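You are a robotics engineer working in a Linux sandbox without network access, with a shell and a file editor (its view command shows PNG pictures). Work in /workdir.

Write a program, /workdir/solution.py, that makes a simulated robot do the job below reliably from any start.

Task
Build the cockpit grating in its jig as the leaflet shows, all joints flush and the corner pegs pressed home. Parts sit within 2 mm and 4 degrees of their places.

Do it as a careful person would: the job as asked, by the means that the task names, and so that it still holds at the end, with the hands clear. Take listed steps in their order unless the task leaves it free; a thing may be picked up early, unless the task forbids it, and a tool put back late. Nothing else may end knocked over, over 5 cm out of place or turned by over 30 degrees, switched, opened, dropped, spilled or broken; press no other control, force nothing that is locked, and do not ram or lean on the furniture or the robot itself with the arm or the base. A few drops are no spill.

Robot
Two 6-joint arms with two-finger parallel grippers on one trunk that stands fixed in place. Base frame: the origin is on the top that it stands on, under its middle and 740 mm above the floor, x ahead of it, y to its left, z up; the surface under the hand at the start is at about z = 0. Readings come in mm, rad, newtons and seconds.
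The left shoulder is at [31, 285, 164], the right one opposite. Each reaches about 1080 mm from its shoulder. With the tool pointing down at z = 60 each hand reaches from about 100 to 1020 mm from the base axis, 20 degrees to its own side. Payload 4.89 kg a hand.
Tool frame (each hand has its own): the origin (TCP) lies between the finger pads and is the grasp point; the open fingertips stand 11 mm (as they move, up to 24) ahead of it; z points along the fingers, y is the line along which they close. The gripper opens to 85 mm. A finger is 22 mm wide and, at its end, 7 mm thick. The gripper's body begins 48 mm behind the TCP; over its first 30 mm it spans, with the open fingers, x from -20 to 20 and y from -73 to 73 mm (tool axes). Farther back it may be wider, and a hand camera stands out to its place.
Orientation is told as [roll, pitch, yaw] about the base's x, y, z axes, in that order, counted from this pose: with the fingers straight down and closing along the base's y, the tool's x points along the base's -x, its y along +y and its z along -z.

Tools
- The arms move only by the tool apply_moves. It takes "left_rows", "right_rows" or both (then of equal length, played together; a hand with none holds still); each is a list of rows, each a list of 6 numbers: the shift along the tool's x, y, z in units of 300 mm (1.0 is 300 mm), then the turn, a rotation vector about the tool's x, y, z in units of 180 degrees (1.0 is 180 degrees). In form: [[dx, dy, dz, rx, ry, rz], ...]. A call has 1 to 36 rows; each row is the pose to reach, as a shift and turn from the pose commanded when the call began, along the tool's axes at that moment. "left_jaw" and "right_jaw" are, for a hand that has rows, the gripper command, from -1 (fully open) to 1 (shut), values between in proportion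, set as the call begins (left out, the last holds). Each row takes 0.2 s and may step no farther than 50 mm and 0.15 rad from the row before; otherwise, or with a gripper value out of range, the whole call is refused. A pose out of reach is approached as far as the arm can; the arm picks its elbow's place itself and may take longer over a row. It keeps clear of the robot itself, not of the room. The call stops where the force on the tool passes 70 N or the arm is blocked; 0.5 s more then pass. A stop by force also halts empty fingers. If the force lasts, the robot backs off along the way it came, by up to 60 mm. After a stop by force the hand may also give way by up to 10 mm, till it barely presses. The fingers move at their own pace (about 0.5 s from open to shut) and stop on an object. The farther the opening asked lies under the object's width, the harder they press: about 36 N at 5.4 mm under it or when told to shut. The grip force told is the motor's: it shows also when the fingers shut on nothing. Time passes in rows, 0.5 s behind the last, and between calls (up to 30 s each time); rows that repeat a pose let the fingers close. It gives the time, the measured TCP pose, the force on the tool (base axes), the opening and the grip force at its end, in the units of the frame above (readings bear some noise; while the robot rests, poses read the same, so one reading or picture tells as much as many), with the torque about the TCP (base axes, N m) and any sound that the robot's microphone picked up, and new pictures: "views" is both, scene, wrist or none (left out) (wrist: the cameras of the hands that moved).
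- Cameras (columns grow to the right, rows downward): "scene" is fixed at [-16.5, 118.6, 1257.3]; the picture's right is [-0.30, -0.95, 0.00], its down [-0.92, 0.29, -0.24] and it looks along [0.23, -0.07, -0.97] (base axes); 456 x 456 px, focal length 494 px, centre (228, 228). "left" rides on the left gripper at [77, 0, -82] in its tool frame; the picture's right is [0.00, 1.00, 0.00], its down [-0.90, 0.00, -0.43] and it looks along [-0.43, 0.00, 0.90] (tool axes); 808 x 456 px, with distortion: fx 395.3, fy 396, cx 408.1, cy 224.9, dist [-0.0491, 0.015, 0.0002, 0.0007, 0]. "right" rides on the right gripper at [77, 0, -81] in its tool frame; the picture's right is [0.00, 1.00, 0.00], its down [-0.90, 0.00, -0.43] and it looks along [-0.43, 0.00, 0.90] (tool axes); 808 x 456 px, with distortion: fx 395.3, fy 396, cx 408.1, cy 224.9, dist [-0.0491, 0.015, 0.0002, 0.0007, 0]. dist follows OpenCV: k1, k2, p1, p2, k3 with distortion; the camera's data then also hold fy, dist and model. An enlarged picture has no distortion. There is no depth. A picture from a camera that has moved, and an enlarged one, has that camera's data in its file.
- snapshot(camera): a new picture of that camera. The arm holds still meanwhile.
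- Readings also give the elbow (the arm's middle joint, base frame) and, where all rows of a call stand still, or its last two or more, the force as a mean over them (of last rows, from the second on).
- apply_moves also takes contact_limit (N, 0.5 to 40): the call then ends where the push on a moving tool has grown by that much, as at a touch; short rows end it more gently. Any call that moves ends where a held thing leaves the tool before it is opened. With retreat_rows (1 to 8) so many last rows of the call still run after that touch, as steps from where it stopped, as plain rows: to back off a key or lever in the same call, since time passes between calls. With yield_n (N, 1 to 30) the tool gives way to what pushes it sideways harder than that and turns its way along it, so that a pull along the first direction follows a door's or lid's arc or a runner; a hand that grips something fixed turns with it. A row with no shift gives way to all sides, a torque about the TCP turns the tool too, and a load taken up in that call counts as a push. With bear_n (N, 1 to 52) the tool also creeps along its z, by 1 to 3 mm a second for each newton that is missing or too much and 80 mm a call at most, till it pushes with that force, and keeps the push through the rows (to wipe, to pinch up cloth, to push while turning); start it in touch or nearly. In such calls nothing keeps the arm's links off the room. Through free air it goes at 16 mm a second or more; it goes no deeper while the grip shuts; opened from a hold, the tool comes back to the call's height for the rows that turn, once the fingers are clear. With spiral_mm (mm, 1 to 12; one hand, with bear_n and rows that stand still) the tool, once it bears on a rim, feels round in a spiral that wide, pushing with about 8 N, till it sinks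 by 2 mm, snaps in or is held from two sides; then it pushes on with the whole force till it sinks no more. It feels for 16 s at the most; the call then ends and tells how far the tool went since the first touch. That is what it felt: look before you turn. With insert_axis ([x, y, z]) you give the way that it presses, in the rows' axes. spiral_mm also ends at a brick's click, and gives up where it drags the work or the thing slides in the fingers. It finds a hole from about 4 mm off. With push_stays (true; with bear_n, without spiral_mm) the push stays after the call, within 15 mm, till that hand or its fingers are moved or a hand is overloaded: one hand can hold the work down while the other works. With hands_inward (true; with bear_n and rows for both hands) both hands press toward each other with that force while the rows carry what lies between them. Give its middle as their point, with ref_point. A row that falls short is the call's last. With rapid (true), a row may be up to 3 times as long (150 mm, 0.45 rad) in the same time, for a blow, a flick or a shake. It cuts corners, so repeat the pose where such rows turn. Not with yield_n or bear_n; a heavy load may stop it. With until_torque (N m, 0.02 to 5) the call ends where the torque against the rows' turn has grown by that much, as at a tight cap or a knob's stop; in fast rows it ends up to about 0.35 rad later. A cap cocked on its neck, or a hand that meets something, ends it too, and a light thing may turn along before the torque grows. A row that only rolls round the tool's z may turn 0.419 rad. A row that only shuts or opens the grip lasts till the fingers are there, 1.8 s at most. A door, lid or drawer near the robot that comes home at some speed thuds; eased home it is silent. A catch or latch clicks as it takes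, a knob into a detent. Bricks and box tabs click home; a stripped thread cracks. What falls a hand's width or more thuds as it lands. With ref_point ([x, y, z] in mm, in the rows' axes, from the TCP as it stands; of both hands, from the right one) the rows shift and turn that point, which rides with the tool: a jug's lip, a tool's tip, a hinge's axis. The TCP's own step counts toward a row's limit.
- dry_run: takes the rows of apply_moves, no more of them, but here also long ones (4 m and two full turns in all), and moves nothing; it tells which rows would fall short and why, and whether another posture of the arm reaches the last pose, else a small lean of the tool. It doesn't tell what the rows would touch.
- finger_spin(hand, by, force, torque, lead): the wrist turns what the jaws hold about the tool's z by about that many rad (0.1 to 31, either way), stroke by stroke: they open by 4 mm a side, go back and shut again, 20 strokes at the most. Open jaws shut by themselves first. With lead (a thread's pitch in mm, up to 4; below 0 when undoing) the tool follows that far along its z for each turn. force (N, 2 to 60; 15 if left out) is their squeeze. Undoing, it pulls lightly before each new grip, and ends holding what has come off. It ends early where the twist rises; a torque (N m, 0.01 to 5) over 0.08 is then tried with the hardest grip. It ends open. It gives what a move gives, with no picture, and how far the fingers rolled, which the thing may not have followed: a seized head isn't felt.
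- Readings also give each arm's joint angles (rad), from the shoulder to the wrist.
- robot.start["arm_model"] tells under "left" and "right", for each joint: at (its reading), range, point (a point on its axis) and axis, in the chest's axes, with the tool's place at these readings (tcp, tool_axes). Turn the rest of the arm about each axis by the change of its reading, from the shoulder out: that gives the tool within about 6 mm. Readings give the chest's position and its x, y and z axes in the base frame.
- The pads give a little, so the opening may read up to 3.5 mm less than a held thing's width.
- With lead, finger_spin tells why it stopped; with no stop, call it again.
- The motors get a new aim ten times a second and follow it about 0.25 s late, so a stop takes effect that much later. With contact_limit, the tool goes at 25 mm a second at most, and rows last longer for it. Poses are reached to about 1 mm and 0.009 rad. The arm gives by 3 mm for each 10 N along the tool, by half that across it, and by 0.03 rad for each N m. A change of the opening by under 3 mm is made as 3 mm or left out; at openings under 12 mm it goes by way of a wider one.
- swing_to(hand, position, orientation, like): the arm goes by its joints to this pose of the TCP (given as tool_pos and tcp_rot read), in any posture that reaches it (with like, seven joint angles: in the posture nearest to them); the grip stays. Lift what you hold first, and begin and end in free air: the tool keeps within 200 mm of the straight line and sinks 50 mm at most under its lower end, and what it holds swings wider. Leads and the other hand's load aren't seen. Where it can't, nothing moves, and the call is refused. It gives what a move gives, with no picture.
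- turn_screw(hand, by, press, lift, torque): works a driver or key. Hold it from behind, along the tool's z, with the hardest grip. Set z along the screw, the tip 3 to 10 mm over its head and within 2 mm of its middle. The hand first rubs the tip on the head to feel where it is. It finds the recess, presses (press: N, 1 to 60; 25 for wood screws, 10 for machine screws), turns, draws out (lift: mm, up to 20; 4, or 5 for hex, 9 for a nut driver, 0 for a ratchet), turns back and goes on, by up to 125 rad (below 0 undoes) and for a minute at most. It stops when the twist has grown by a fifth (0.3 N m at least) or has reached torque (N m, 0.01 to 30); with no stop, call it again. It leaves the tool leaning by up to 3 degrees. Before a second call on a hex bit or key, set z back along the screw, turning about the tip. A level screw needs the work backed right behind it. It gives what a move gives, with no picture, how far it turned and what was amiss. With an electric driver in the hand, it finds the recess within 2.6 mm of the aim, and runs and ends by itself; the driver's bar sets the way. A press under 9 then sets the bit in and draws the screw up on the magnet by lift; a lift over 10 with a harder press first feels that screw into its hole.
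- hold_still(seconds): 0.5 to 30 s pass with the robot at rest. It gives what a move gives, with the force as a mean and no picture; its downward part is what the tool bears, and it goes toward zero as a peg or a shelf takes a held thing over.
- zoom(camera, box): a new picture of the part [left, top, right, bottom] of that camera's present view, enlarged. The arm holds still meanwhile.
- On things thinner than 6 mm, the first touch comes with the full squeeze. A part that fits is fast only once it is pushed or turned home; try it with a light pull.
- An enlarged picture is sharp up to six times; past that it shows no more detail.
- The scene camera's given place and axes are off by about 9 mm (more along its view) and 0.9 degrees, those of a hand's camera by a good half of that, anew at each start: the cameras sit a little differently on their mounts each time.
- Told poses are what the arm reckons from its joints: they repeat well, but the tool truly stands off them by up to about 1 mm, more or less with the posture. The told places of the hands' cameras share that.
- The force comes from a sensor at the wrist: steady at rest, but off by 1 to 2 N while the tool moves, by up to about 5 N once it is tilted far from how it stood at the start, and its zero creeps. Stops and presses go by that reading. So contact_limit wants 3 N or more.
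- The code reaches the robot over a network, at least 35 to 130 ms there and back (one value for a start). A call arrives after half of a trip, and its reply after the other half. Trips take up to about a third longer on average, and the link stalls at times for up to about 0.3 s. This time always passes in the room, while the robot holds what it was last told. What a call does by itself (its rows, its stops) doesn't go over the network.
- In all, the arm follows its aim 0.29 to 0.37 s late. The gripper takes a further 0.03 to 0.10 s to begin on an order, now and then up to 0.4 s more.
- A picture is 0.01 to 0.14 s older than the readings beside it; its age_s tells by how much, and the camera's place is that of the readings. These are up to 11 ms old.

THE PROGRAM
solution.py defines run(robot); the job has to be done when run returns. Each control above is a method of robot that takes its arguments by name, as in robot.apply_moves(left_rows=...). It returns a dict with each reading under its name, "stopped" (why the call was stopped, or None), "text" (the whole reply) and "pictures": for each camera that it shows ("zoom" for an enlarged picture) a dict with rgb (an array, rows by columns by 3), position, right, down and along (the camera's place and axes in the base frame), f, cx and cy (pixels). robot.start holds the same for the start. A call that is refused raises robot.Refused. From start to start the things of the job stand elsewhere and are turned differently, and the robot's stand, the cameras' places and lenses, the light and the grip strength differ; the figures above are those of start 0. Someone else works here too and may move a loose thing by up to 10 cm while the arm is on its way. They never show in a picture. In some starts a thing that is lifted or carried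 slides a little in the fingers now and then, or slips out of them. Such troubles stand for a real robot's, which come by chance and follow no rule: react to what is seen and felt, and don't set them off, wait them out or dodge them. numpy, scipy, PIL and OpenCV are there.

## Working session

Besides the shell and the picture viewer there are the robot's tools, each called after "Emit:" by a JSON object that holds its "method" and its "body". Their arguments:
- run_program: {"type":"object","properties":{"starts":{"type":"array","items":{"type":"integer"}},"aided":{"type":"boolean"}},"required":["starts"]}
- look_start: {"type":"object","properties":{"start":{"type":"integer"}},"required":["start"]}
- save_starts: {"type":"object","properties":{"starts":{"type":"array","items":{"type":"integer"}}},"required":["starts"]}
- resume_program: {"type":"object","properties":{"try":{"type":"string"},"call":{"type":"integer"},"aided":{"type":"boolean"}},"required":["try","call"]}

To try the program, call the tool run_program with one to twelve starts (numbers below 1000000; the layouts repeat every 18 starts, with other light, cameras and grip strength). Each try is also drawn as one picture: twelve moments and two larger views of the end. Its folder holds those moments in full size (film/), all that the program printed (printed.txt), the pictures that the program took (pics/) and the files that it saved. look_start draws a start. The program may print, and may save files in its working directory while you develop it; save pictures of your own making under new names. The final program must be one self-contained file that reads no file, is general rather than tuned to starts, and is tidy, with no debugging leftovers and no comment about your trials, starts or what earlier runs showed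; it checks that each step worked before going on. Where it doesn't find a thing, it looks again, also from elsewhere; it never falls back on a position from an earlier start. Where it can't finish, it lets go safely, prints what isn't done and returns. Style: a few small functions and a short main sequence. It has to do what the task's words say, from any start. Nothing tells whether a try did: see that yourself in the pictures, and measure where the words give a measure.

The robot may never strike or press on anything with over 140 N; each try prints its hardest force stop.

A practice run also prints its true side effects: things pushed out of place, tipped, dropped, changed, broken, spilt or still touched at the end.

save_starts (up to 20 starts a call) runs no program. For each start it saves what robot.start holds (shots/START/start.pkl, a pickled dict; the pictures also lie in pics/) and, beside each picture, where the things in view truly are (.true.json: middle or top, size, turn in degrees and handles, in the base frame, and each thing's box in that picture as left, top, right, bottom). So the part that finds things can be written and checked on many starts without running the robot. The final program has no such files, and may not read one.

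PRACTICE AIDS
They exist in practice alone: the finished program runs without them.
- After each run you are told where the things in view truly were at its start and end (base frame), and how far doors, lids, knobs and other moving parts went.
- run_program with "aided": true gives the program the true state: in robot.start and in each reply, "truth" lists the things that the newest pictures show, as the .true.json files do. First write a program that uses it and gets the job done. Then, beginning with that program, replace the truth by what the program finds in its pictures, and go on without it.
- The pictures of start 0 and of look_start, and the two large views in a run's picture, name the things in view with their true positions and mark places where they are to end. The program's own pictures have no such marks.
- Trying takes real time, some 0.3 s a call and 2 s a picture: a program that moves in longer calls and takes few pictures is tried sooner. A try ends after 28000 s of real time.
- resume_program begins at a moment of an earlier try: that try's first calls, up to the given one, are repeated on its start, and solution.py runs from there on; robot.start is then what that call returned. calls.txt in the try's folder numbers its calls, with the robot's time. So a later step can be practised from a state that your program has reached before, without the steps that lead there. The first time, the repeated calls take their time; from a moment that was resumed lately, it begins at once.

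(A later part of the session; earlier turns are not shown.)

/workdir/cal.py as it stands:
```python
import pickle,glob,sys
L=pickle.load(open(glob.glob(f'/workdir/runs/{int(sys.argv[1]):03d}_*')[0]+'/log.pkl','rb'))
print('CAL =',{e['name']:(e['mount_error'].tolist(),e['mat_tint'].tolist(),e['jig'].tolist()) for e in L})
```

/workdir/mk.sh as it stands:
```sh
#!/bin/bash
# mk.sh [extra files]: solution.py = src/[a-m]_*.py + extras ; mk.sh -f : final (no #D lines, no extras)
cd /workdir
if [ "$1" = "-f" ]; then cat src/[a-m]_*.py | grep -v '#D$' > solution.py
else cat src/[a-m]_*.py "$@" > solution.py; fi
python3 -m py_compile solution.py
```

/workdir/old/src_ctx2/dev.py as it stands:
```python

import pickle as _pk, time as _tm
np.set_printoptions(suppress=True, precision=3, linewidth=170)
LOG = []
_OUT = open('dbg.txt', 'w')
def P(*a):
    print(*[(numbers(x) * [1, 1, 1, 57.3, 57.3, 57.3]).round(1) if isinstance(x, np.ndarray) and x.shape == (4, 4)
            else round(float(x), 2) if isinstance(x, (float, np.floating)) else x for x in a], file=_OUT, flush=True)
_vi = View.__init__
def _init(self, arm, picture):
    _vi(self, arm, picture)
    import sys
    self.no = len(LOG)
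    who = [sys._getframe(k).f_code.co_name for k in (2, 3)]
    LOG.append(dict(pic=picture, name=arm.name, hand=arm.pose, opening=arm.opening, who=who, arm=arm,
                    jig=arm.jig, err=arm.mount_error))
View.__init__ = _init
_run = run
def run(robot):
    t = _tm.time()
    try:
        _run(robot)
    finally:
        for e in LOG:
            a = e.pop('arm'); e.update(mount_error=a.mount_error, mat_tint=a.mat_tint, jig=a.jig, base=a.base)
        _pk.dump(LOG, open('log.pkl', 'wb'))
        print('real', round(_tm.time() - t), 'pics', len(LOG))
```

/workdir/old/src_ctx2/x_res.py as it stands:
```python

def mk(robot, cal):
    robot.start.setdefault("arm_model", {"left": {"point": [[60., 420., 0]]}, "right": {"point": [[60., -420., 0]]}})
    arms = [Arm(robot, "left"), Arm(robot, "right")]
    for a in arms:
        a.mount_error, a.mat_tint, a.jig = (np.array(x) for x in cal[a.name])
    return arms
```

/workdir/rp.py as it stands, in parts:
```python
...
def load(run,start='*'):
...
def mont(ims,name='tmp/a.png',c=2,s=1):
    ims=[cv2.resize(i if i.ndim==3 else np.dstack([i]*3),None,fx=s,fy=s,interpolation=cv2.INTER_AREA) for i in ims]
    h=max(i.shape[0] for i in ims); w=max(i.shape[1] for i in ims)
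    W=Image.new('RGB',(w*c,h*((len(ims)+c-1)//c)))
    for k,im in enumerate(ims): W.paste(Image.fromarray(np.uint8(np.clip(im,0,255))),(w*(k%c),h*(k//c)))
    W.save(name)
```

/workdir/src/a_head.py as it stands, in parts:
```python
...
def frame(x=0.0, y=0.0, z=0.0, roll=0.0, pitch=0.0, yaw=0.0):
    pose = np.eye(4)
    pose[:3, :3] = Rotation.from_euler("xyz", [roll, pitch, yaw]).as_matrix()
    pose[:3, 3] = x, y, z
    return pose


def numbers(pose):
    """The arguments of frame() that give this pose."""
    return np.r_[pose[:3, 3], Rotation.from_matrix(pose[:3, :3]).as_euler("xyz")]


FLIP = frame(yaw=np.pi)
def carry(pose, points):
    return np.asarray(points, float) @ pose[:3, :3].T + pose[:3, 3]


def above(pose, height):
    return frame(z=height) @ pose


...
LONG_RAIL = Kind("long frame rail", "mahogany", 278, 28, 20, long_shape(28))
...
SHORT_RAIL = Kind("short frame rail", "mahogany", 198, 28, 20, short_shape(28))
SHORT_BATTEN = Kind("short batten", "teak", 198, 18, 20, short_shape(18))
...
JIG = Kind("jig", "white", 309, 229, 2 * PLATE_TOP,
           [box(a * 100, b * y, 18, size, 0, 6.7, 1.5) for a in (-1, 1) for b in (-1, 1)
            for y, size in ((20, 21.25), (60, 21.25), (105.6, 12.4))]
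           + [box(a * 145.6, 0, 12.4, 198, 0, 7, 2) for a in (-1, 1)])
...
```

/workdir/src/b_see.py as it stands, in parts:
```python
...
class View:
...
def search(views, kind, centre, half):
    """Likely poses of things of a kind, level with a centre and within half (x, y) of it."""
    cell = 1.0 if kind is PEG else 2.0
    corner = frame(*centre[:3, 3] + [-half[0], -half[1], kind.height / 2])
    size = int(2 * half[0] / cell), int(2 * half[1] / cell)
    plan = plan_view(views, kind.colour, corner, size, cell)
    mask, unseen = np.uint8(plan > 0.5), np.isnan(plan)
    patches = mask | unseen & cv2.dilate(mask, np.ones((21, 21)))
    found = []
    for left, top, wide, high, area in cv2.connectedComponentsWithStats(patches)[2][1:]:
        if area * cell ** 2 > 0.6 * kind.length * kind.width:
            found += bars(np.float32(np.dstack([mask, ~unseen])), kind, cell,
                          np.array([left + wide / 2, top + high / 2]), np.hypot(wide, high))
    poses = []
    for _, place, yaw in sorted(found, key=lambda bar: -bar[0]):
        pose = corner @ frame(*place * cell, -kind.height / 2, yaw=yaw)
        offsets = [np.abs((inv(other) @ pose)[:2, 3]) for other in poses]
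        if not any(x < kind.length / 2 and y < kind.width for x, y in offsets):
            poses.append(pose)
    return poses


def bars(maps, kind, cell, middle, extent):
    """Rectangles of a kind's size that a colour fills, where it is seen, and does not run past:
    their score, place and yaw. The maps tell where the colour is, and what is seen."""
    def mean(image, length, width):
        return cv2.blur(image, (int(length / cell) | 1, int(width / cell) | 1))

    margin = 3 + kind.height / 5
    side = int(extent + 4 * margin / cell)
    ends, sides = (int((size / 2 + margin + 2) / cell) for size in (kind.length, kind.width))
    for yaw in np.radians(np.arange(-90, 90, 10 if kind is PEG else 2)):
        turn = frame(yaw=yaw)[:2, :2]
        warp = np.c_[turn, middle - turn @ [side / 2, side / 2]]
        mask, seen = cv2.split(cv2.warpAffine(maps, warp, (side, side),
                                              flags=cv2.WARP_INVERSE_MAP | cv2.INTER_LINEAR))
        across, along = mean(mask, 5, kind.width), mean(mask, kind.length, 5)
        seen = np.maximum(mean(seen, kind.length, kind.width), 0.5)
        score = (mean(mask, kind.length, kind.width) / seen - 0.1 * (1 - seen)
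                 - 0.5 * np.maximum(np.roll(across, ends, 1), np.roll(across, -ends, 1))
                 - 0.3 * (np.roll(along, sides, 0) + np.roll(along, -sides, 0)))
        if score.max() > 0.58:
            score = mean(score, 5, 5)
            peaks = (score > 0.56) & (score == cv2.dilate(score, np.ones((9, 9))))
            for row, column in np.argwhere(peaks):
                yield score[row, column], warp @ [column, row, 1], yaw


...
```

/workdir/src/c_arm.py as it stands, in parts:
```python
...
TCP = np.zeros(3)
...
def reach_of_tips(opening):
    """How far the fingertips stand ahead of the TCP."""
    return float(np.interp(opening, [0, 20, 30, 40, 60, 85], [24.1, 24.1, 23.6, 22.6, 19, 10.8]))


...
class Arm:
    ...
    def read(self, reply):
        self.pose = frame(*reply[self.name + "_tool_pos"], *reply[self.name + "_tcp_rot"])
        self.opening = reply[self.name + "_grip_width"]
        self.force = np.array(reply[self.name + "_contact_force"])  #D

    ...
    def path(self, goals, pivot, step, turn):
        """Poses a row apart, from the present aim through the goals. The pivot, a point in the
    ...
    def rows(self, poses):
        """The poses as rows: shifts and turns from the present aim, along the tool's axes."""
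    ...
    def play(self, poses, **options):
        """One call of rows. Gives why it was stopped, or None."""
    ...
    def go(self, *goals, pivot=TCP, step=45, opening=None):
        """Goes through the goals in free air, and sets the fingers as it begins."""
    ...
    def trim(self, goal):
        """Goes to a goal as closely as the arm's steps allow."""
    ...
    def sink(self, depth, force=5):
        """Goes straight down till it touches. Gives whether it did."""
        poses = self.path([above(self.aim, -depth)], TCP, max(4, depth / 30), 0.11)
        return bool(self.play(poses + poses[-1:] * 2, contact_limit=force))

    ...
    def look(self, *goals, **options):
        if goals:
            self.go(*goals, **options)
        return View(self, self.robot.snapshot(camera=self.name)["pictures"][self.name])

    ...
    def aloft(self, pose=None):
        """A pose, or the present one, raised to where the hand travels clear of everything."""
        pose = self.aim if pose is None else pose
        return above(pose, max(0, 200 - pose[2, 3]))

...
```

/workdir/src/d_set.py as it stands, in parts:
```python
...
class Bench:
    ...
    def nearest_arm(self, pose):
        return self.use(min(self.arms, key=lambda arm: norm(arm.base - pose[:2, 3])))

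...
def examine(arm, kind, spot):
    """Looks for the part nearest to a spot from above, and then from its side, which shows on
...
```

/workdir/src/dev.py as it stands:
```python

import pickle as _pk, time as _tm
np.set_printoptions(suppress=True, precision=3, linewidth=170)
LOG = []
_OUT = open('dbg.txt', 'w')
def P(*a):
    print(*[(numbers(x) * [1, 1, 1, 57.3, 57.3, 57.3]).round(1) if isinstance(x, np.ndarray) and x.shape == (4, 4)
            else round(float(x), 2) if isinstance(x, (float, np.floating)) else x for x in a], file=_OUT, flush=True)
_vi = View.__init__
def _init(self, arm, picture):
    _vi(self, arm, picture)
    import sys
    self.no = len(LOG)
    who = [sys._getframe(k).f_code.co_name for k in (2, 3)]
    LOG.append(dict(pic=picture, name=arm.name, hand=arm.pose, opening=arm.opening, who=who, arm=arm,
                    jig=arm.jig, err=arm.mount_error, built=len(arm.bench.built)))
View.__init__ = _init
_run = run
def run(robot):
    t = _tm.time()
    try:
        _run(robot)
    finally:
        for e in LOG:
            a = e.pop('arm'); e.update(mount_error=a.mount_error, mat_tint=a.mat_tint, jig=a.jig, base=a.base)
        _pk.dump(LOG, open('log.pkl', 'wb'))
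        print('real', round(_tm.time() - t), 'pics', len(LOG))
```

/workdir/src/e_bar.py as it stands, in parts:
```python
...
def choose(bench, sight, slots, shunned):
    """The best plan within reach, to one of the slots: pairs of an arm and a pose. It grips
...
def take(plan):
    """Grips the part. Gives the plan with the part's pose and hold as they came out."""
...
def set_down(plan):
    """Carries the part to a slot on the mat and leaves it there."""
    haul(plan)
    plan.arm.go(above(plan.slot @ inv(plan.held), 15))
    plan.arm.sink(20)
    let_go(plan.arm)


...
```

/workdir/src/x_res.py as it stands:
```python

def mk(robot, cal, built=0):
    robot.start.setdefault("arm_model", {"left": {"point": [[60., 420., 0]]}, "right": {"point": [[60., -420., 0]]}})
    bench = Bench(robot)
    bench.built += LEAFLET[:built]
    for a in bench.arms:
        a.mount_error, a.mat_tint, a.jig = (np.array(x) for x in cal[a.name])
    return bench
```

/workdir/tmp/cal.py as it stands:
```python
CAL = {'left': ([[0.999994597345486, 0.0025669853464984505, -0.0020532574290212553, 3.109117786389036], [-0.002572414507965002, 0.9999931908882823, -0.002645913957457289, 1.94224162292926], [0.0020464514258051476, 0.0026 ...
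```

```bash
cd /workdir; for s in 1 2 4; do grep -B9 -m1 "does not go" runs/023_start$s/dbg.txt | cut -c1-120; done; echo; grep -A14 -m1 "^corner peg" runs/023_start1/dbg.txt | cut -c1-200
```

```text
 hover [ 0.9  0.2  0.9  0.   0.  -0. ] 0.86 True 31
 sunk [-0.1 -0.   0.2  0.1 -0.   0.3]
 grip 17.9 [0.2 0.3 0.9]
 inhand [-0.1  0.7  0.2  0.1 -0.1 -0. ] 0.82 True 95 32
 above [-0.5 -0.2  9.3  0.1 -0.3  0.1]
 laid [-0.3 -0.2  4.8  0.1 -0.3  0.1]
 inhand [ 0.2  1.  -0.2  0.1 -0.1  0.1] 0.84 True 99 33
 above [-0.1  0.2 10.1  0.1 -0.1  0.2]
 laid [-0.  -0.3  4.1  0.1 -0.1  0.2]
TROUBLE it does not go into its place 34 ['time: 259.9\n', 'time: 56.5\nl']
 hover [ 0.4 -0.2  1.   0.   0.  -0.1] 0.89 True 22
 sunk [-0.4  0.4 -0.1 -0.1  0.1  0.1]
 grip 28.0 [-0.3 -0.1  0.1]
 inhand [ 1.   0.8  0.3 -0.1  0.4 -0.1] 0.86 True 137 23
 above [-0.1 -0.2 10.4  0.  -0.   0. ]
 laid [ 0.1  0.2  4.9  0.  -0.2  0. ]
 inhand [ 0.5  0.7 -0.1 -0.   1.2 -0.1] 0.87 True 136 24
 above [ 0.1 -0.4 10.4 -0.   0.2 -0. ]
 laid [ 0.4  0.1  4.9 -0.   0.2 -0. ]
TROUBLE it does not go into its place 25 ['time: 154.5\n', 'time: 54.3\nl']
 hover [ 0.1  0.1  0.5  0.   0.  -0.1] 0.89 True 18
 sunk [ 0.5  0.2 -0.1 -0.1  0.1 -0. ]
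 grip 27.9 [ 0.  -0.1  1.1]
 inhand [-0.4 -0.5  0.7  0.   0.1 -0.2] 0.88 True 136 19
 above [-0.2  0.4 10.3  0.   0.  -0.1]
 laid [ 0.1  0.2  4.5  0.   0.1 -0.1]
 inhand [-0.7 -0.6 -0.   0.   1.  -0.2] 0.85 True 138 20
 above [ 0.3  0.3 10.3  0.   0.1 -0.1]
 laid [ 0.4  0.2  4.6  0.   0.1 -0.1]
TROUBLE it does not go into its place 21 ['time: 119.7\n', 'time: 56.1\nl']

corner peg [120. -85.]
 hints corner peg [ 386. -402.] [ 573. -194.] [ 600. -257.] [137. -84.] [608. 242.] [ 410. -203.]
 examine 75 0 [ 385.5 -402.2    0.2   -0.3   -0.3   18.7] 0.87 True
  dry right : row 4, 5, 9, 10, 11 (row 4: the arm would meet the robot's body; short by 62.0 mm and 0.0 rad; no clear posture reaches t
  dry right : row 4, 5, 9, 10, 11 (row 4: the arm would meet the robot's body; short by 62.0 mm and 0.0 rad; no clear posture reaches t
  dry right : row 14, 15, 16 (row 14: joint 3 at its end (1 is at the shoulder); short by 94.0 mm and 0.646 rad; no clear posture reach
  dry right : row 15, 16, 17 (row 15: joint 3 at its end (1 is at the shoulder); short by 48.0 mm and 0.384 rad; no clear posture reach
  dry left  row 4, 5, 6, 7 (row 4: the arm would meet the other arm; short by 30.0 mm and 0.017 rad; another posture of the arm reache
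  dry left  row 4, 5, 6, 7 (row 4: the arm would meet the other arm; short by 30.0 mm and 0.017 rad; another posture of the arm reache
  dry left  row 5 (row 5: joint 3 at its end (1 is at the shoulder); short by 15.0 mm and 0.035 rad; another posture of the arm reache
  dry left  row 5 (row 5: joint 3 at its end (1 is at the shoulder); short by 15.0 mm and 0.035 rad; another posture of the arm reache
TROUBLE neither arm reaches it 77 ['time: 468.5\n', 'time: 709.5\n']
 examine 77 0 [ 385.2 -402.     0.6   -0.1   -0.2   18.3] 0.88 True
  dry right : row 4, 5, 9, 10, 11 (row 4: the arm would meet the robot's body; short by 63.0 mm and 0.0 rad; no clear posture reaches t
  dry right : row 4, 5, 9, 10, 11 (row 4: the arm would meet the robot's body; short by 63.0 mm and 0.0 rad; no clear posture reaches t
```

```bash
cd /workdir && sed -n '/^short batten/,$p' runs/023_start3/dbg.txt | grep -v "hints" | cut -c1-130 | head -50
```

```text
short batten [80.  0.]
 examine 50 0 [ 477.6 -208.4   -0.6    2.6   -0.2  -10.4] 0.95 True
 plan right [ 477.5 -208.9    0.     0.     0.   -10.4] 31.0 crowd 0.0 slot yaw -0.0
 hover [ 0.1  0.2 -0.6  0.   0.   0. ] 0.83 True 52
 sunk [ 0.2  0.1 -0.1 -0.2  0.   0. ]
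 grip 18.0 [-0.2 -0.4  0.7]
TROUBLE the right arm was held up: stopped in row 5 (right hand): the held thing left the tool; the commanded pose is now the meas
 examine 53 3 [ 452.  -218.2   -0.9    3.    -0.1   -8.2] 0.92 True
 roll room 0.01
 examine 55 3 [ 451.2 -222.9   -0.8    2.6   -0.1   -8.3] 0.92 True
 roll room 0.01
 examine 57 3 [ 450.9 -226.9   -1.     2.9   -0.2   -8.4] 0.92 True
 roll room 0.01
 examine 59 3 [ 450.5 -231.    -0.5    2.8   -0.1   -8.4] 0.92 True
 roll room 0.01
 examine 61 3 [ 449.8 -235.5   -0.5    2.7   -0.1   -8.6] 0.92 True
 roll room 0.01
 examine 63 3 [ 449.9 -238.6   -0.4    3.1   -0.2   -8.7] 0.92 True
 roll room 0.01
 spare [ 395.5 -340.     0.     0.     0.     0. ]
 plan right [ 449.8 -239.     0.     0.     0.    -8.7] 31.0 crowd 0.0 slot yaw 0.0
 hover [0.1 0.3 0.1 0.  0.  0.1] 0.88 True 73
 sunk [-0.2 -0.5  0.5 -0.1  0.2  0.2]
 grip 20.1 [ 0.2 -0.5  0.9]
 examine 74 3 [ 395.4 -341.    -0.2   -5.2   -0.2    0.2] 0.91 True
 roll room 0.02
 spare [395.5 485.    0.    0.    0.    0. ]
  dry right : row 8, 9, 10 (row 8: joint 3 at its end (1 is at the shoulder); short by 48.0 mm and 0.0 rad; no clear posture reach
  dry right : row 9, 10, 11 (row 9: joint 3 at its end (1 is at the shoulder); short by 72.0 mm and 0.244 rad; no clear posture re
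 plan left [ 395.3 -340.2    0.     0.     0.     0.2] 31.0 crowd 0.0 slot yaw 0.0
 hover [ 0.3  0.2 -0.8  0.   0.   0.1] 0.86 True 84
 sunk [ 0.1 -0.3  0.4  0.   0.   0. ]
 grip 20.1 [0.6 0.1 0.4]
 examine 85 3 [395.1 484.9   0.    4.6  -0.1  -0. ] 0.9 True
 roll room 0.04
 spare [395.5 580.    0.    0.    0.    0. ]
 plan left [395.1 484.2   0.    0.    0.   -0. ] 31.0 crowd 0.0 slot yaw 0.0
 hover [ 0.8  0.5 -0.3  0.   0.   0. ] 0.87 True 95
 sunk [-0.3 -0.2  0.2  0.   0.  -0.1]
 grip 20.1 [0.3 0.  0.4]
 examine 96 3 [395.  576.7   1.2  -8.4  -0.2   0.3] 0.9 True
 roll room 0.04
 spare [395.5 485.    0.    0.    0.    0. ]
 plan left [395.  578.    0.    0.    0.    0.3] 31.0 crowd 0.0 slot yaw 0.0
 hover [ 0.7  0.9 -0.5  0.   0.   0. ] 0.87 True 106
 sunk [-0.4  0.4 -0.5 -0.1  0.1  0.2]
 grip 20.1 [0.  0.3 1.1]
 examine 107 3 [395.7 482.5   1.   -7.9  -0.2   0.6] 0.9 True
 roll room 0.03
 spare [395.5 580.    0.    0.    0.    0. ]
```

```bash
cd /workdir && grep -h " laid" runs/023_*/dbg.txt | tr -d '[]' | awk '{print $4}' | sort -n | tr '\n' ' '; echo; grep -h " press" runs/023_*/dbg.txt | awk '{print $2}' | sort -n | awk '{a[NR]=$1} END{print a[1],a[2],a[int(NR/2)],a[NR-8],a[NR-7],a[NR-6],a[NR-5],a[NR-4]}'; sed -n '/^corner peg/,$p' runs/023_start6/dbg.txt | grep -v "dry\|hints" | cut -c1-110 | tail -22; python3 - <<'E'
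import pickle
S=pickle.load(open('/workdir/shots/0/start.pkl','rb'))
for k,v in S['arm_model']['right'].items(): print(k,v)
E
cat > tmp/x.py <<'E'

def dry(arm, *goals):
    t = arm.robot.dry_run(**arm.rows(arm.path(goals, TCP, 400, 0.8)))["text"]
    return "." if "every row is in reach" in t else "b" if "body" in t else "o" if "other arm" in t else "j" if "at its end" in t else "?"

def run(robot):
    bench = mk(robot, CAL); arm = bench.arms[1]
    th = np.radians(30)
    for pitch in (-0.38, 0, 0.4, 0.8):
        print("pitch", pitch, "(cols: yaw - outward = -180..150)")
        for r in range(100, 351, 30):
            s = ""
            for yaw in np.radians(np.arange(-180, 180, 30)):
                g = frame(*arm.base + r * np.array([np.cos(th), np.sin(th)]), 30, 0, pitch, th + yaw)
                far = frame(*arm.base + 450 * np.array([np.cos(th), np.sin(th)]), 200, 0, pitch, th + yaw)
                s += dry(arm, far, arm.aloft(g), g)
            print(r, s, end=" | ")
        print()
E
./mk.sh src/x_res.py tmp/cal.py tmp/x.py src/dev.py
```

```text
-0.2 0.4 0.4 0.5 0.5 0.6 0.6 0.7 0.8 0.8 0.9 0.9 1. 1. 1.1 1.1 1.3 1.3 1.3 1.3 1.4 1.6 1.8 2.4 2.6 3.8 4.1 4.1 4.5 4.6 4.8 4.8 4.9 4.9 5.3 5.4 5.5 5.6 5.6 5.8 5.9 6. 6. 6. 6. 6.1 6.1 6.2 6.2 6.4 6.5 6.8 6.8 6.9 6.9 7.2 7.5 8.3 8.5 8.6 9. 
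-1.02 -0.92 -0.3 -0.03 -0.03 -0.03 0.11 3.78
 examine 92 0 [648.7 -26.2  -9.7   0.   -5.5 -36.1] 0.49 False
 examine 94 0 [620.2 -49.4  17.1   0.2  -0.6 -59. ] 0.48 False
 examine 96 0 [ 639.7 -153.8   28.9   -0.6   -0.3   20.7] 0.53 False
 examine 98 0 [ 630.  -165.4   -0.2   -0.8   -2.3   34.3] 0.46 False
 examine 108 0 [ 121.  -459.6   14.2   -0.1    1.    81.7] 0.47 False
 examine 110 0 [ 619.6 -157.4   33.8    0.3    2.5  -38.1] 0.56 True
 plan right [ 619.6 -157.4   33.8   -0.     2.5  -38.1] 5.46 crowd 0.85 slot yaw 1.57
 hover [ 1.7 -0.7 -0.7  0.   0.   7.3] 0.23 False 112
 sunk [ 0.5 -0.3 -1.2 -0.4  0.  -0.1]
 grip 0.0 [-1.1 -0.1  0.3]
TROUBLE the fingers did not close on it 113 ['time: 915.0\n', 'time: 959.0\n']
 examine 113 0 [ 632.  -162.6   43.3    0.    -6.5    2.7] 0.5 False
 examine 115 0 [631.4 -56.3   3.8   0.3  -1.4 -50.4] 0.43 True
 plan right [631.3 -56.3   0.    0.    0.  129.6] 5.46 crowd 1.0 slot yaw 2.09
TROUBLE the right arm was held up: out of reach 117 ['time: 982.6\n', 'time: 991.5\n']
 examine 117 0 [686.7 -32.   26.5   0.2   2.4 -48.9] 0.47 True
 plan right [686.7 -32.   26.5   0.   -2.4 131.1] 5.46 crowd 1.0 slot yaw 2.09
TROUBLE the right arm was held up: out of reach 119 ['time: 1014.1', 'time: 1021.9']
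 nothing at [  96. -305.    0.    0.    0.    0.] 127
 nothing at [  99.  -305.5    0.     0.     0.     0. ] 136
 nothing at [ 493.9 -420.5    0.     0.     0.    20. ] 137
 nothing at [ 98.2 812.7   0.    0.    0.  -70. ] 138
at [0.18658, 0.03176, 0.0, 1.71583, 1.7469, 1.56975, 0.18623]
range [[-2.96706, 2.96706], [-1.65806, 1.95477], [0.0, 0.0], [0.03491, 2.86234], [-1.15192, 4.76475], [-2.96706, 2.96706], [-3.05433, 3.05433]]
point [[60.0, -420.0, 0.0], [34.4, -284.4, 0.0], [34.4, -284.4, 0.0], [72.0, -410.6, 424.8], [451.2, -339.1, 355.9], [427.6, -214.3, 355.9], [525.8, -195.6, 255.8]]
axis [[0.0, 0.0, 1.0], [-0.1855, 0.9827, 0.0], [0.0, 0.0, 0.0], [-0.1855, 0.9827, 0.0], [0.1855, -0.9827, 0.0], [-0.9827, -0.1855, 0.0008], [-0.001, 0.0008, -1.0]]
slides [False, False, False, False, False, False, False]
tcp [525.6, -195.5, 113.7]
tool_axes [[-1.0, -0.0003, 0.001], [-0.0003, 1.0, 0.0008], [-0.001, 0.0008, -1.0]]
```

Emit:
{"method": "resume_program", "body": {"try": "runs/017_start0", "call": 38}}

```text
start 0: the program ran to its end; ended at 125 s after 432 calls; force stops 0; side effects: none; picture: runs/024_start0/film.png
truly, at the start (base frame, mm): long frame rail middle [436.0, 243.0, 10.0], turned -1.0 degrees; long frame rail middle [424.0, 316.0, 10.0], turned 177.0 degrees; long batten middle [334.0, 369.0, 10.0], turned 2.0 degrees; long batten middle [365.0, 440.0, 10.0], turned 5.0 degrees; short frame rail middle [217.0, 53.0, 10.0], turned -89.0 degrees; short frame rail middle [336.0, -141.0, 10.0], turned -3.0 degrees; short batten middle [551.0, -37.0, 10.0], turned 87.0 degrees; ash batten middle [327.0, -219.0, 10.0], turned 17.0 degrees; short batten middle [96.0, -146.0, 10.0], turned 53.0 degrees; ash batten middle [259.0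, -442.0, 10.0], turned 39.0 degrees; short batten middle [449.0, -441.0, 10.0], turned 37.0 degrees; corner peg middle [341.0, -296.0, 5.0], turned 104.0 degrees; corner peg middle [589.0, -209.0, 5.0], turned 51.0 degrees; corner peg middle [632.0, -248.0, 5.0], turned -88.0 degrees; corner peg middle [625.0, -289.0, 5.0], turned -132.0 degrees; leaflet middle [699.0, 74.0, 133.0], turned -93.0 degrees
truly, at the end (base frame, mm): long frame rail middle [436.0, 243.0, 10.0], turned -1.0 degrees; long frame rail middle [424.0, 316.0, 10.0], turned 177.0 degrees; long batten middle [334.0, 369.0, 10.0], turned 2.0 degrees; long batten middle [365.0, 440.0, 10.0], turned 5.0 degrees; long batten middle [274.0, 573.0, 10.0], turned -144.0 degrees; short frame rail middle [217.0, 53.0, 10.0], turned -89.0 degrees; short frame rail middle [336.0, -141.0, 10.0], turned -3.0 degrees; short batten middle [551.0, -37.0, 10.0], turned 87.0 degrees; ash batten middle [327.0, -219.0, 10.0], turned 17.0 degrees; short batten middle [96.0, -146.0, 10.0], turned 53.0 degrees; ash batten middle [259.0, -442.0, 10.0], turned 39.0 degrees; corner peg middle [341.0, -296.0, 5.0], turned 104.0 degrees; leaflet middle [699.0, 74.0, 133.0], turned -93.0 degrees; bar clamp middle [720.0, 580.0, 15.0], turned 86.0 degrees
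pitch -0.38 (cols: yaw - outward = -180..150)
100 bbbbbb?bbbbb | 130 bbbbbb?bbjbb | 160 ..bbbb?bbbj. | 190 ..bbbbbbbb.. | 220 ...bbb?bbb.. | 250 ....bbbbb..j | 280 ....bbbb...j | 310 .....bbb...j | 340 .....bb..... | 
pitch 0 (cols: yaw - outward = -180..150)
100 bbbbbbbbbbbb | 130 bbbbbbbbbjbb | 160 bbbbbbbbbbbb | 190 bbbbbbbbbbbb | 220 bbbbbbbbbbbb | 250 ...........j | 280 ...........j | 310 ............ | 340 ............ | 
pitch 0.4 (cols: yaw - outward = -180..150)
100 bbbbbbbbbbbb | 130 bbbbbbbbbbbb | 160 bbbbbb..bbbb | 190 ?bbbb...bbbb | 220 bbbb.....bbb | 250 bbb.......bb | 280 bb........bj | 310 bb.........b | 340 b..........b | 
pitch 0.8 (cols: yaw - outward = -180..150)
100 bbbbbbbbbbbb | 130 bbbbbb.bbbbb | 160 bbbbb....bbb | 190 bbbb.....bbb | 220 bbbb......bb | 250 bbb.......bb | 280 bbb.......bb | 310 bb........bb | 340 bb.........b | 
real 43 pics 0
```

```bash
cd /workdir
cat > cal.py <<'E'
import pickle,glob,sys
d=glob.glob(f'/workdir/runs/{int(sys.argv[1]):03d}_start{sys.argv[2] if len(sys.argv)>2 else "*"}')[0]
L=pickle.load(open(d+'/log.pkl','rb'))
print('CAL =',{e['name']:(e['mount_error'].tolist(),e['mat_tint'].tolist(),e['jig'].tolist()) for e in L})
if len(sys.argv)>3:  # call number of picture no
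    print('call',[l for l in open(d+'/calls.txt') if 'snapshot' in l][int(sys.argv[3])],file=sys.stderr)
E
python3 cal.py 23 3 54 > tmp/cal.py
cat > tmp/x.py <<'E'

def tip2(arm, kind, part, a, pre, end, x=20):
    edge = part @ frame(x, kind.width / 2)
    yaw = (numbers(part)[5] + np.pi / 2) % np.pi - np.pi / 2
    tips = [carry(edge @ frame(roll=-turn), [0, -a, kind.height]) for turn in np.linspace(0, end, 12)]
    arc = [frame(*tip + 7 * part[:3, 1] + [0, 0, reach_of_tips(0)], yaw=yaw) for tip in tips]
    arm.go(arm.aloft(), arm.aloft(arc[0]), above(arc[0], 20), opening=0)
    arm.trim(above(arc[0], 6))
    arm.sink(10, 4)
    pressed = arm.pose[2, 3] - arc[0][2, 3] - pre
    print("touch", round(pressed + pre, 1))
    for k in (0, 3, 6, 9):
        arm.go(*(above(pose, pressed) for pose in arc[k:k + 3])); print("  f", arm.force, len(LOG)); arm.look()
    arm.go(above(arm.aim, 45))

def run(robot):
    bench = mk(robot, CAL, 7); arm = bench.arms[1]
    spot = frame(452, -218)
    for opt in ((5.5, 3.5, 1.2), (5.5, 5.5, 1.4)):
        s = examine(arm, SHORT_BATTEN, spot); spot = s.pose; print(s.kind.roll, numbers(spot).round(2))
        tip2(arm, s.kind, s.pose @ FLIP if s.kind.roll == 3 else s.pose, *opt)
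    s = examine(arm, SHORT_BATTEN, spot); print(s.kind.roll, numbers(s.pose).round(2))
E
./mk.sh src/x_res.py tmp/cal.py tmp/x.py src/dev.py
```

```text
call 322 513.1 s snapshot
```

Emit:
{"method": "resume_program", "body": {"try": "runs/023_start3", "call": 322}}

```text
start 3: the program ran to its end; ended at 571 s after 47 calls; force stops 0; side effects: none; picture: runs/025_start3/film.png
truly, at the start (base frame, mm): long frame rail middle [310.0, 446.0, 10.0], turned 9.0 degrees; long frame rail middle [275.0, 527.0, 10.0], turned -1.0 degrees; long batten middle [392.0, 577.0, 10.0], turned -3.0 degrees; long batten middle [394.0, 634.0, 10.0], turned -3.0 degrees; long batten middle [257.0, 777.0, 10.0], turned -4.0 degrees; short frame rail middle [168.0, 237.0, 10.0], turned 77.0 degrees; short frame rail middle [351.0, 49.0, 10.0], turned -4.0 degrees; short batten middle [352.0, -46.0, 10.0], turned 4.0 degrees; ash batten middle [179.0, -197.0, 10.0], turned 6.0 degrees; short batten middle [257.0, -97.0, 10.0], turned -173.0 degrees; ash batten middle [264.0, -150.0, 10.0], turned 0.0 degrees; short batten middle [476.0, -209.0, 10.0], turned 170.0 degrees; corner peg middle [425.0, -100.0, 5.0], turned -101.0 degrees; corner peg middle [505.0, -155.0, 5.0], turned -72.0 degrees; corner peg middle [213.0, 83.0, 5.0], turned -137.0 degrees; corner peg middle [559.0, -153.0, 5.0], turned -80.0 degrees
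truly, at the end (base frame, mm): long frame rail middle [480.0, 250.0, 25.0], turned -90.0 degrees; long frame rail middle [310.0, 250.0, 25.0], turned -90.0 degrees; long batten middle [395.0, 250.0, 25.0], turned -90.0 degrees; long batten middle [355.0, 250.0, 25.0], turned -90.0 degrees; long batten middle [435.0, 250.0, 25.0], turned -90.0 degrees; short frame rail middle [395.0, 125.0, 25.0], turned 0.0 degrees; short frame rail middle [395.0, 375.0, 25.0], turned 0.0 degrees; short batten middle [352.0, -46.0, 10.0], turned 4.0 degrees; ash batten middle [179.0, -197.0, 10.0], turned 6.0 degrees; short batten middle [257.0, -97.0, 10.0], turned -173.0 degrees; ash batten middle [264.0, -150.0, 10.0], turned 0.0 degrees; short batten middle [449.0, -226.0, 9.0], turned 161.0 degrees; corner peg middle [425.0, -100.0, 5.0], turned -101.0 degrees; corner peg middle [505.0, -155.0, 5.0], turned -72.0 degrees; corner peg middle [213.0, 83.0, 5.0], turned -137.0 degrees; corner peg middle [559.0, -153.0, 5.0], turned -80.0 degrees
3 [ 451.84 -218.63    0.      0.      0.     -0.14]
touch -0.5
  f [-6.8 -0.8 17.7] 2
  f [ 0.1 -0.4  0.2] 3
  f [ 0.1 -0.1  0.7] 4
  f [ 0.1 -0.2  0.5] 5
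0 [ 452.02 -224.31    0.      0.      0.     -0.2 ]
touch -0.3
  f [-3.5  3.6 21.3] 8
  f [ 0.4 -0.5 -0.3] 9
  f [ 0.  -0.4  0.4] 10
  f [-0.1 -0.4  0.8] 11
3 [ 450.44 -226.19    0.      0.      0.     -0.34]
real 22 pics 14
```

```bash
cd /workdir && python3 -c "
from rp import *
V=load(25)
mont([v.rgb[130:400,290:560] for v in V if v.who[1]=='tip2'],c=4,s=1)"
```

```text
Traceback (most recent call last):
  File "<string>", line 4, in <module>
    mont([v.rgb[130:400,290:560] for v in V if v.who[1]=='tip2'],c=4,s=1)
    ~~~~^^^^^^^^^^^^^^^^^^^^^^^^^^^^^^^^^^^^^^^^^^^^^^^^^^^^^^^^^^^^^^^^^
  File "/workdir/rp.py", line 26, in mont
    h=max(i.shape[0] for i in ims); w=max(i.shape[1] for i in ims)
ValueError: max() iterable argument is empty
```

View /workdir/tmp/a.png

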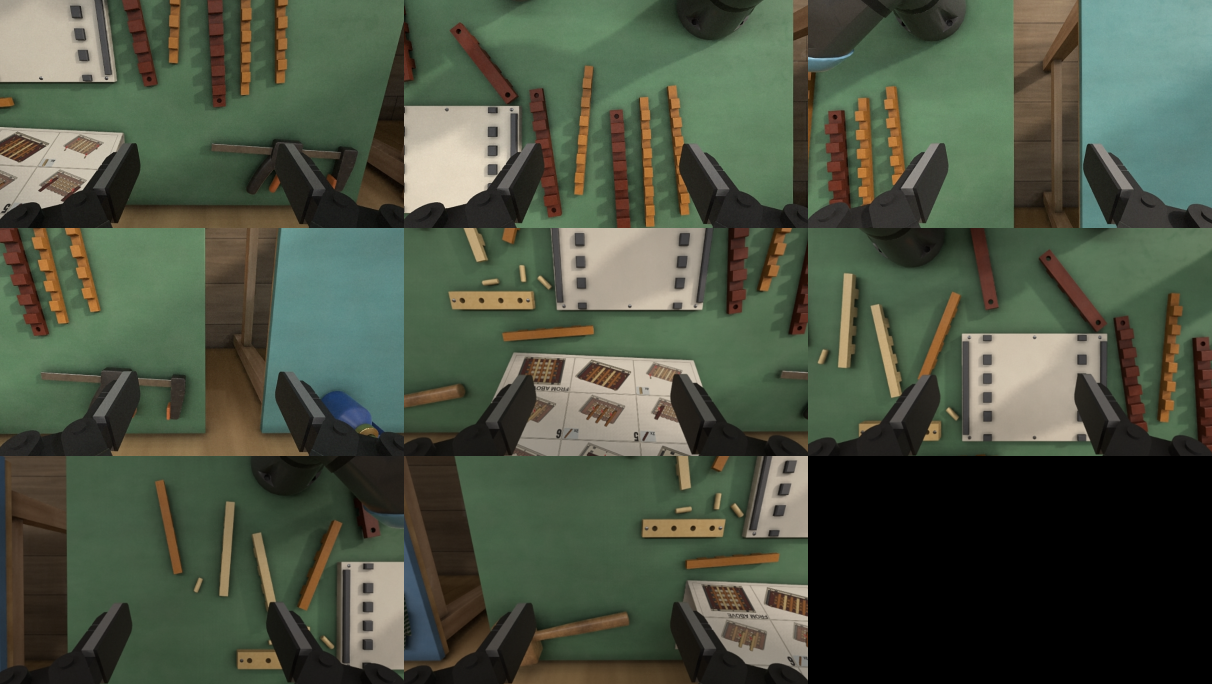

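```bash
cd /workdir && python3 -c "
from rp import *
V=load(25)
mont([V[i].rgb[130:400,290:560] for i in (2,3,4,5,8,9,10,11)],c=4,s=1)"
```

```text
(no output)
```

View /workdir/tmp/a.png

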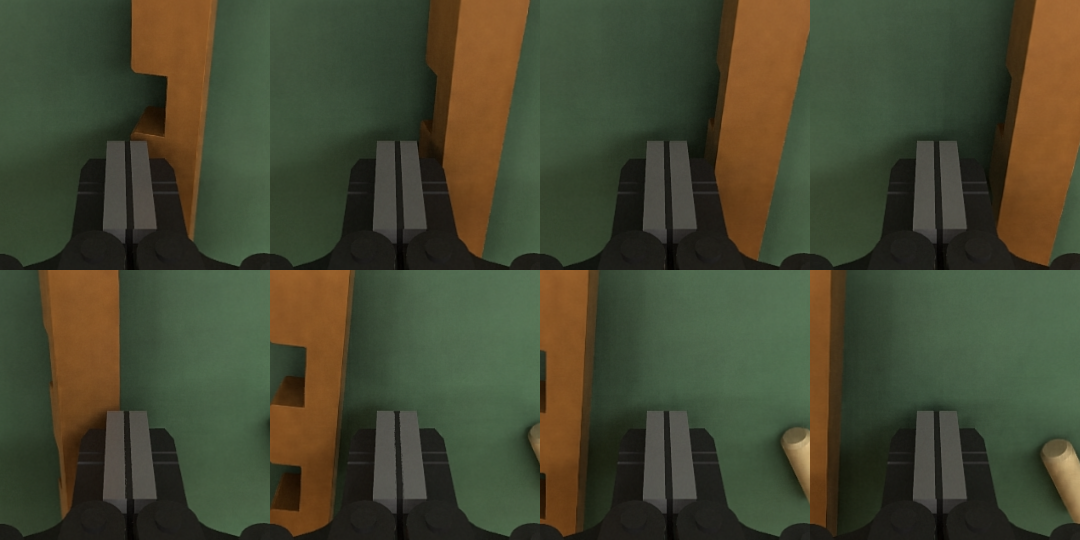

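```bash
cd /workdir && python3 cal.py 17 > tmp/cal.py && cat > tmp/x.py <<'E'

def tip2(arm, kind, part, a, pre, n, end):
    edge = part @ frame(20, kind.width / 2)
    yaw = (numbers(part)[5] + np.pi / 2) % np.pi - np.pi / 2
    tips = [carry(edge @ frame(roll=-turn), [0, -a, kind.height]) for turn in np.linspace(0, end, n)]
    arc = [frame(*tip + 7 * part[:3, 1] + [0, 0, reach_of_tips(0)], yaw=yaw) for tip in tips]
    arm.go(arm.aloft(), arm.aloft(arc[0]), above(arc[0], 20), opening=0)
    arm.trim(above(arc[0], 6))
    arm.sink(10, 4)
    pressed = arm.pose[2, 3] - arc[0][2, 3] - pre
    arm.play([above(arc[0], pressed)] * 3 + [above(pose, pressed) for pose in arc])
    arm.go(above(arm.aim, 45))

VAR = [(5.5, 3.5, 20, 1.2), (7, 5, 20, 1.2)]
def run(robot):
    bench = mk(robot, CAL)
    for kind, at, to in ((SHORT_RAIL, frame(336, -141), frame(420, -700)), (SHORT_BATTEN, frame(449, -441), frame(440, -540)), (LONG_RAIL, frame(424, 316), frame(450, 720))):
        s = examine(bench.nearest_arm(at), kind, at)
        set_down(take(choose(bench, s, [(s.view.arm, to), (s.view.arm, to @ FLIP)], [])))
        arm = s.view.arm
        s = examine(arm, kind, to)
        for var in VAR:
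            out = []
            for k in range(8):
                sign = 1 if k < 4 else -1
                flip = s.pose[1, 1] * sign < 0
                part = s.pose @ FLIP if flip else s.pose
                r0 = (-s.kind.roll if flip else s.kind.roll) % 4
                tip2(arm, s.kind, part, *var)
                s = examine(arm, kind, s.pose)
                r1 = (s.kind.roll if (inv(part) @ s.pose)[0, 0] > 0 else -s.kind.roll) % 4
                out.append(f"{r0}>{r1}{'' if (r0 - r1) % 4 == 1 else '!'}({(inv(part) @ s.pose)[1, 3]:.0f})")
            print(kind.name, var, *out)
E
./mk.sh src/x_res.py tmp/cal.py tmp/x.py src/dev.py
```

```text
(no output)
```

Emit:
{"method": "resume_program", "body": {"try": "runs/017_start0", "call": 38}}

```text
start 0: the program crashed; ended at 125 s after 32 calls; force stops 0; side effects: gr high on the floor; picture: runs/026_start0/film.png
truly, at the start (base frame, mm): long frame rail middle [436.0, 243.0, 10.0], turned -1.0 degrees; long frame rail middle [424.0, 316.0, 10.0], turned 177.0 degrees; long batten middle [334.0, 369.0, 10.0], turned 2.0 degrees; long batten middle [365.0, 440.0, 10.0], turned 5.0 degrees; short frame rail middle [217.0, 53.0, 10.0], turned -89.0 degrees; short frame rail middle [336.0, -141.0, 10.0], turned -3.0 degrees; short batten middle [551.0, -37.0, 10.0], turned 87.0 degrees; ash batten middle [327.0, -219.0, 10.0], turned 17.0 degrees; short batten middle [96.0, -146.0, 10.0], turned 53.0 degrees; ash batten middle [259.0, -442.0, 10.0], turned 39.0 degrees; short batten middle [449.0, -441.0, 10.0], turned 37.0 degrees; corner peg middle [341.0, -296.0, 5.0], turned 104.0 degrees; corner peg middle [589.0, -209.0, 5.0], turned 51.0 degrees; corner peg middle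 [632.0, -248.0, 5.0], turned -88.0 degrees; corner peg middle [625.0, -289.0, 5.0], turned -132.0 degrees; leaflet middle [699.0, 74.0, 133.0], turned -93.0 degrees
truly, at the end (base frame, mm): long frame rail middle [436.0, 243.0, 10.0], turned -1.0 degrees; long frame rail middle [424.0, 316.0, 10.0], turned 177.0 degrees; long batten middle [334.0, 369.0, 10.0], turned 2.0 degrees; long batten middle [365.0, 440.0, 10.0], turned 5.0 degrees; long batten middle [274.0, 573.0, 10.0], turned -144.0 degrees; short frame rail middle [217.0, 53.0, 10.0], turned -89.0 degrees; short frame rail middle [439.0, -696.0, -730.0], turned -82.0 degrees; short batten middle [551.0, -37.0, 10.0], turned 87.0 degrees; ash batten middle [327.0, -219.0, 10.0], turned 17.0 degrees; short batten middle [96.0, -146.0, 10.0], turned 53.0 degrees; ash batten middle [259.0, -442.0, 10.0], turned 39.0 degrees; short batten middle [449.0, -441.0, 10.0], turned 37.0 degrees; corner peg middle [341.0, -296.0, 5.0], turned 104.0 degrees; corner peg middle [589.0, -209.0, 5.0], turned 51.0 degrees; corner peg middle [632.0, -248.0, 5.0], turned -88.0 degrees; corner peg middle [625.0, -289.0, 5.0], turned -132.0 degrees
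real 18 pics 6
Traceback (most recent call last):
  File "solution.py", line 1038, in run
    _run(robot)
    ~~~~^^^^^^^
  File "solution.py", line 1013, in run
    s = examine(arm, kind, s.pose)
  File "solution.py", line 639, in examine
    raise Trouble("nothing like it lies there")
<run_path>.Trouble: nothing like it lies there
```

```bash
cd /workdir && cat runs/026_start0/dbg.txt | cut -c1-110; python3 -c "
from rp import *
V=load(26)
mont([V[i].rgb for i in (3,5)],c=2,s=0.6)"
```

```text
 examine 0 0 [ 335.6 -141.9   -0.3   -0.    -0.    -2.9] 0.9 True
 plan right [ 335.6 -141.9    0.     0.     0.    -2.9] 31.0 crowd 0.0 slot yaw 0.0
 hover [ 0.6 -0.4 -1.2  0.   0.  -0. ] 0.86 True 2
 sunk [-0.3  0.1 -0.1 -0.2 -0.1  0.1]
 grip 28.1 [0.4 0.3 0.7]
 examine 3 0 [ 421.1 -701.    -1.3   -2.    -0.1    0.3] 0.82 True
 nothing at [ 421.  -700.7    0.     0.     0.     0.3] 5
```

View /workdir/tmp/a.png

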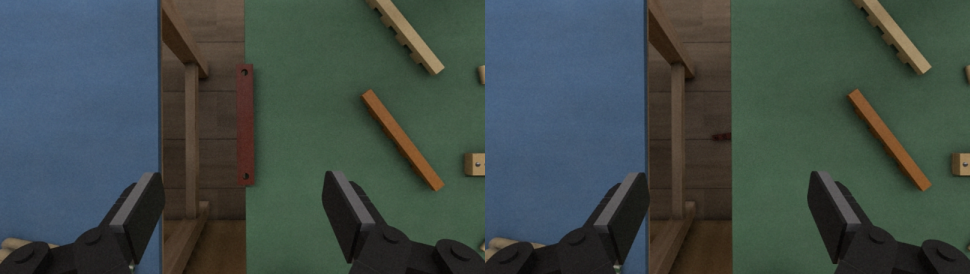

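```bash
cd /workdir && sed -i 's/frame(420, -700)/frame(420, -610)/; s/frame(440, -540)/frame(450, -420)/; s/frame(450, 720)/frame(480, 690)/; s/sign = 1 if k < 4 else -1/sign = (1 if k < 4 else -1) * (1 if to[1, 3] < -500 else -1)/' tmp/x.py && ./mk.sh src/x_res.py tmp/cal.py tmp/x.py src/dev.py
```

```text
(no output)
```

Emit:
{"method": "resume_program", "body": {"try": "runs/017_start0", "call": 38}}

```text
start 0: the program crashed; ended at 328 s after 143 calls; force stops 0; side effects: none; picture: runs/027_start0/film.png
truly, at the start (base frame, mm): long frame rail middle [436.0, 243.0, 10.0], turned -1.0 degrees; long frame rail middle [424.0, 316.0, 10.0], turned 177.0 degrees; long batten middle [334.0, 369.0, 10.0], turned 2.0 degrees; long batten middle [365.0, 440.0, 10.0], turned 5.0 degrees; short frame rail middle [217.0, 53.0, 10.0], turned -89.0 degrees; short frame rail middle [336.0, -141.0, 10.0], turned -3.0 degrees; short batten middle [551.0, -37.0, 10.0], turned 87.0 degrees; ash batten middle [327.0, -219.0, 10.0], turned 17.0 degrees; short batten middle [96.0, -146.0, 10.0], turned 53.0 degrees; ash batten middle [259.0, -442.0, 10.0], turned 39.0 degrees; short batten middle [449.0, -441.0, 10.0], turned 37.0 degrees; corner peg middle [341.0, -296.0, 5.0], turned 104.0 degrees; corner peg middle [589.0, -209.0, 5.0], turned 51.0 degrees; corner peg middle [632.0, -248.0, 5.0], turned -88.0 degrees; corner peg middle [625.0, -289.0, 5.0], turned -132.0 degrees; leaflet middle [699.0, 74.0, 133.0], turned -93.0 degrees
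truly, at the end (base frame, mm): long frame rail middle [436.0, 243.0, 10.0], turned -1.0 degrees; long frame rail middle [424.0, 316.0, 10.0], turned 177.0 degrees; long batten middle [334.0, 369.0, 10.0], turned 2.0 degrees; long batten middle [365.0, 440.0, 10.0], turned 5.0 degrees; long batten middle [274.0, 573.0, 10.0], turned -144.0 degrees; short frame rail middle [217.0, 53.0, 10.0], turned -89.0 degrees; short frame rail middle [419.0, -604.0, 14.0], turned -9.0 degrees; short batten middle [551.0, -37.0, 10.0], turned 87.0 degrees; ash batten middle [327.0, -219.0, 10.0], turned 17.0 degrees; short batten middle [96.0, -146.0, 10.0], turned 53.0 degrees; ash batten middle [259.0, -442.0, 10.0], turned 39.0 degrees; short batten middle [449.0, -441.0, 10.0], turned 37.0 degrees; corner peg middle [341.0, -296.0, 5.0], turned 104.0 degrees; corner peg middle [589.0, -209.0, 5.0], turned 51.0 degrees; corner peg middle [632.0, -248.0, 5.0], turned -88.0 degrees; corner peg middle [625.0, -289.0, 5.0], turned -132.0 degrees
short frame rail (5.5, 3.5, 20, 1.2) 0>0!(-2) 0>0!(-1) 0>0!(-1) 0>0!(-0) 0>0!(-0) 0>0!(1) 0>0!(1) 0>0!(-0)
real 78 pics 26
Traceback (most recent call last):
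  File "solution.py", line 1038, in run
    _run(robot)
    ~~~~^^^^^^^
  File "solution.py", line 1013, in run
    s = examine(arm, kind, s.pose)
  File "solution.py", line 639, in examine
    raise Trouble("nothing like it lies there")
<run_path>.Trouble: nothing like it lies there
```

```bash
cd /workdir && python3 - <<'E'
s=open('src/b_see.py').read()
s=s.replace('''    side = int(extent + 4 * margin / cell)
''','''    core = kind.width if kind is JIG else min(kind.width, kind.height)  # it may lie on its side
    side = int(extent + 4 * margin / cell)
''')
s=s.replace('''mean(mask, 5, kind.width), mean(mask, kind.length, 5)
        seen = np.maximum(mean(seen, kind.length, kind.width), 0.5)
        score = (mean(mask, kind.length, kind.width) / seen''','''mean(mask, 5, core), mean(mask, kind.length, 5)
        seen = np.maximum(mean(seen, kind.length, core), 0.5)
        score = (mean(mask, kind.length, core) / seen''')
s=s.replace("> 0.6 * kind.length * kind.width:","> 0.4 * kind.length * kind.width:")
open('src/b_see.py','w').write(s)
E
sed -i 's/^VAR = .*/VAR = [(7, 5, 20, 1.2), (8.5, 5, 12, 1.3)]/' tmp/x.py && ./mk.sh src/x_res.py tmp/cal.py tmp/x.py src/dev.py
```

```text
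(no output)
```

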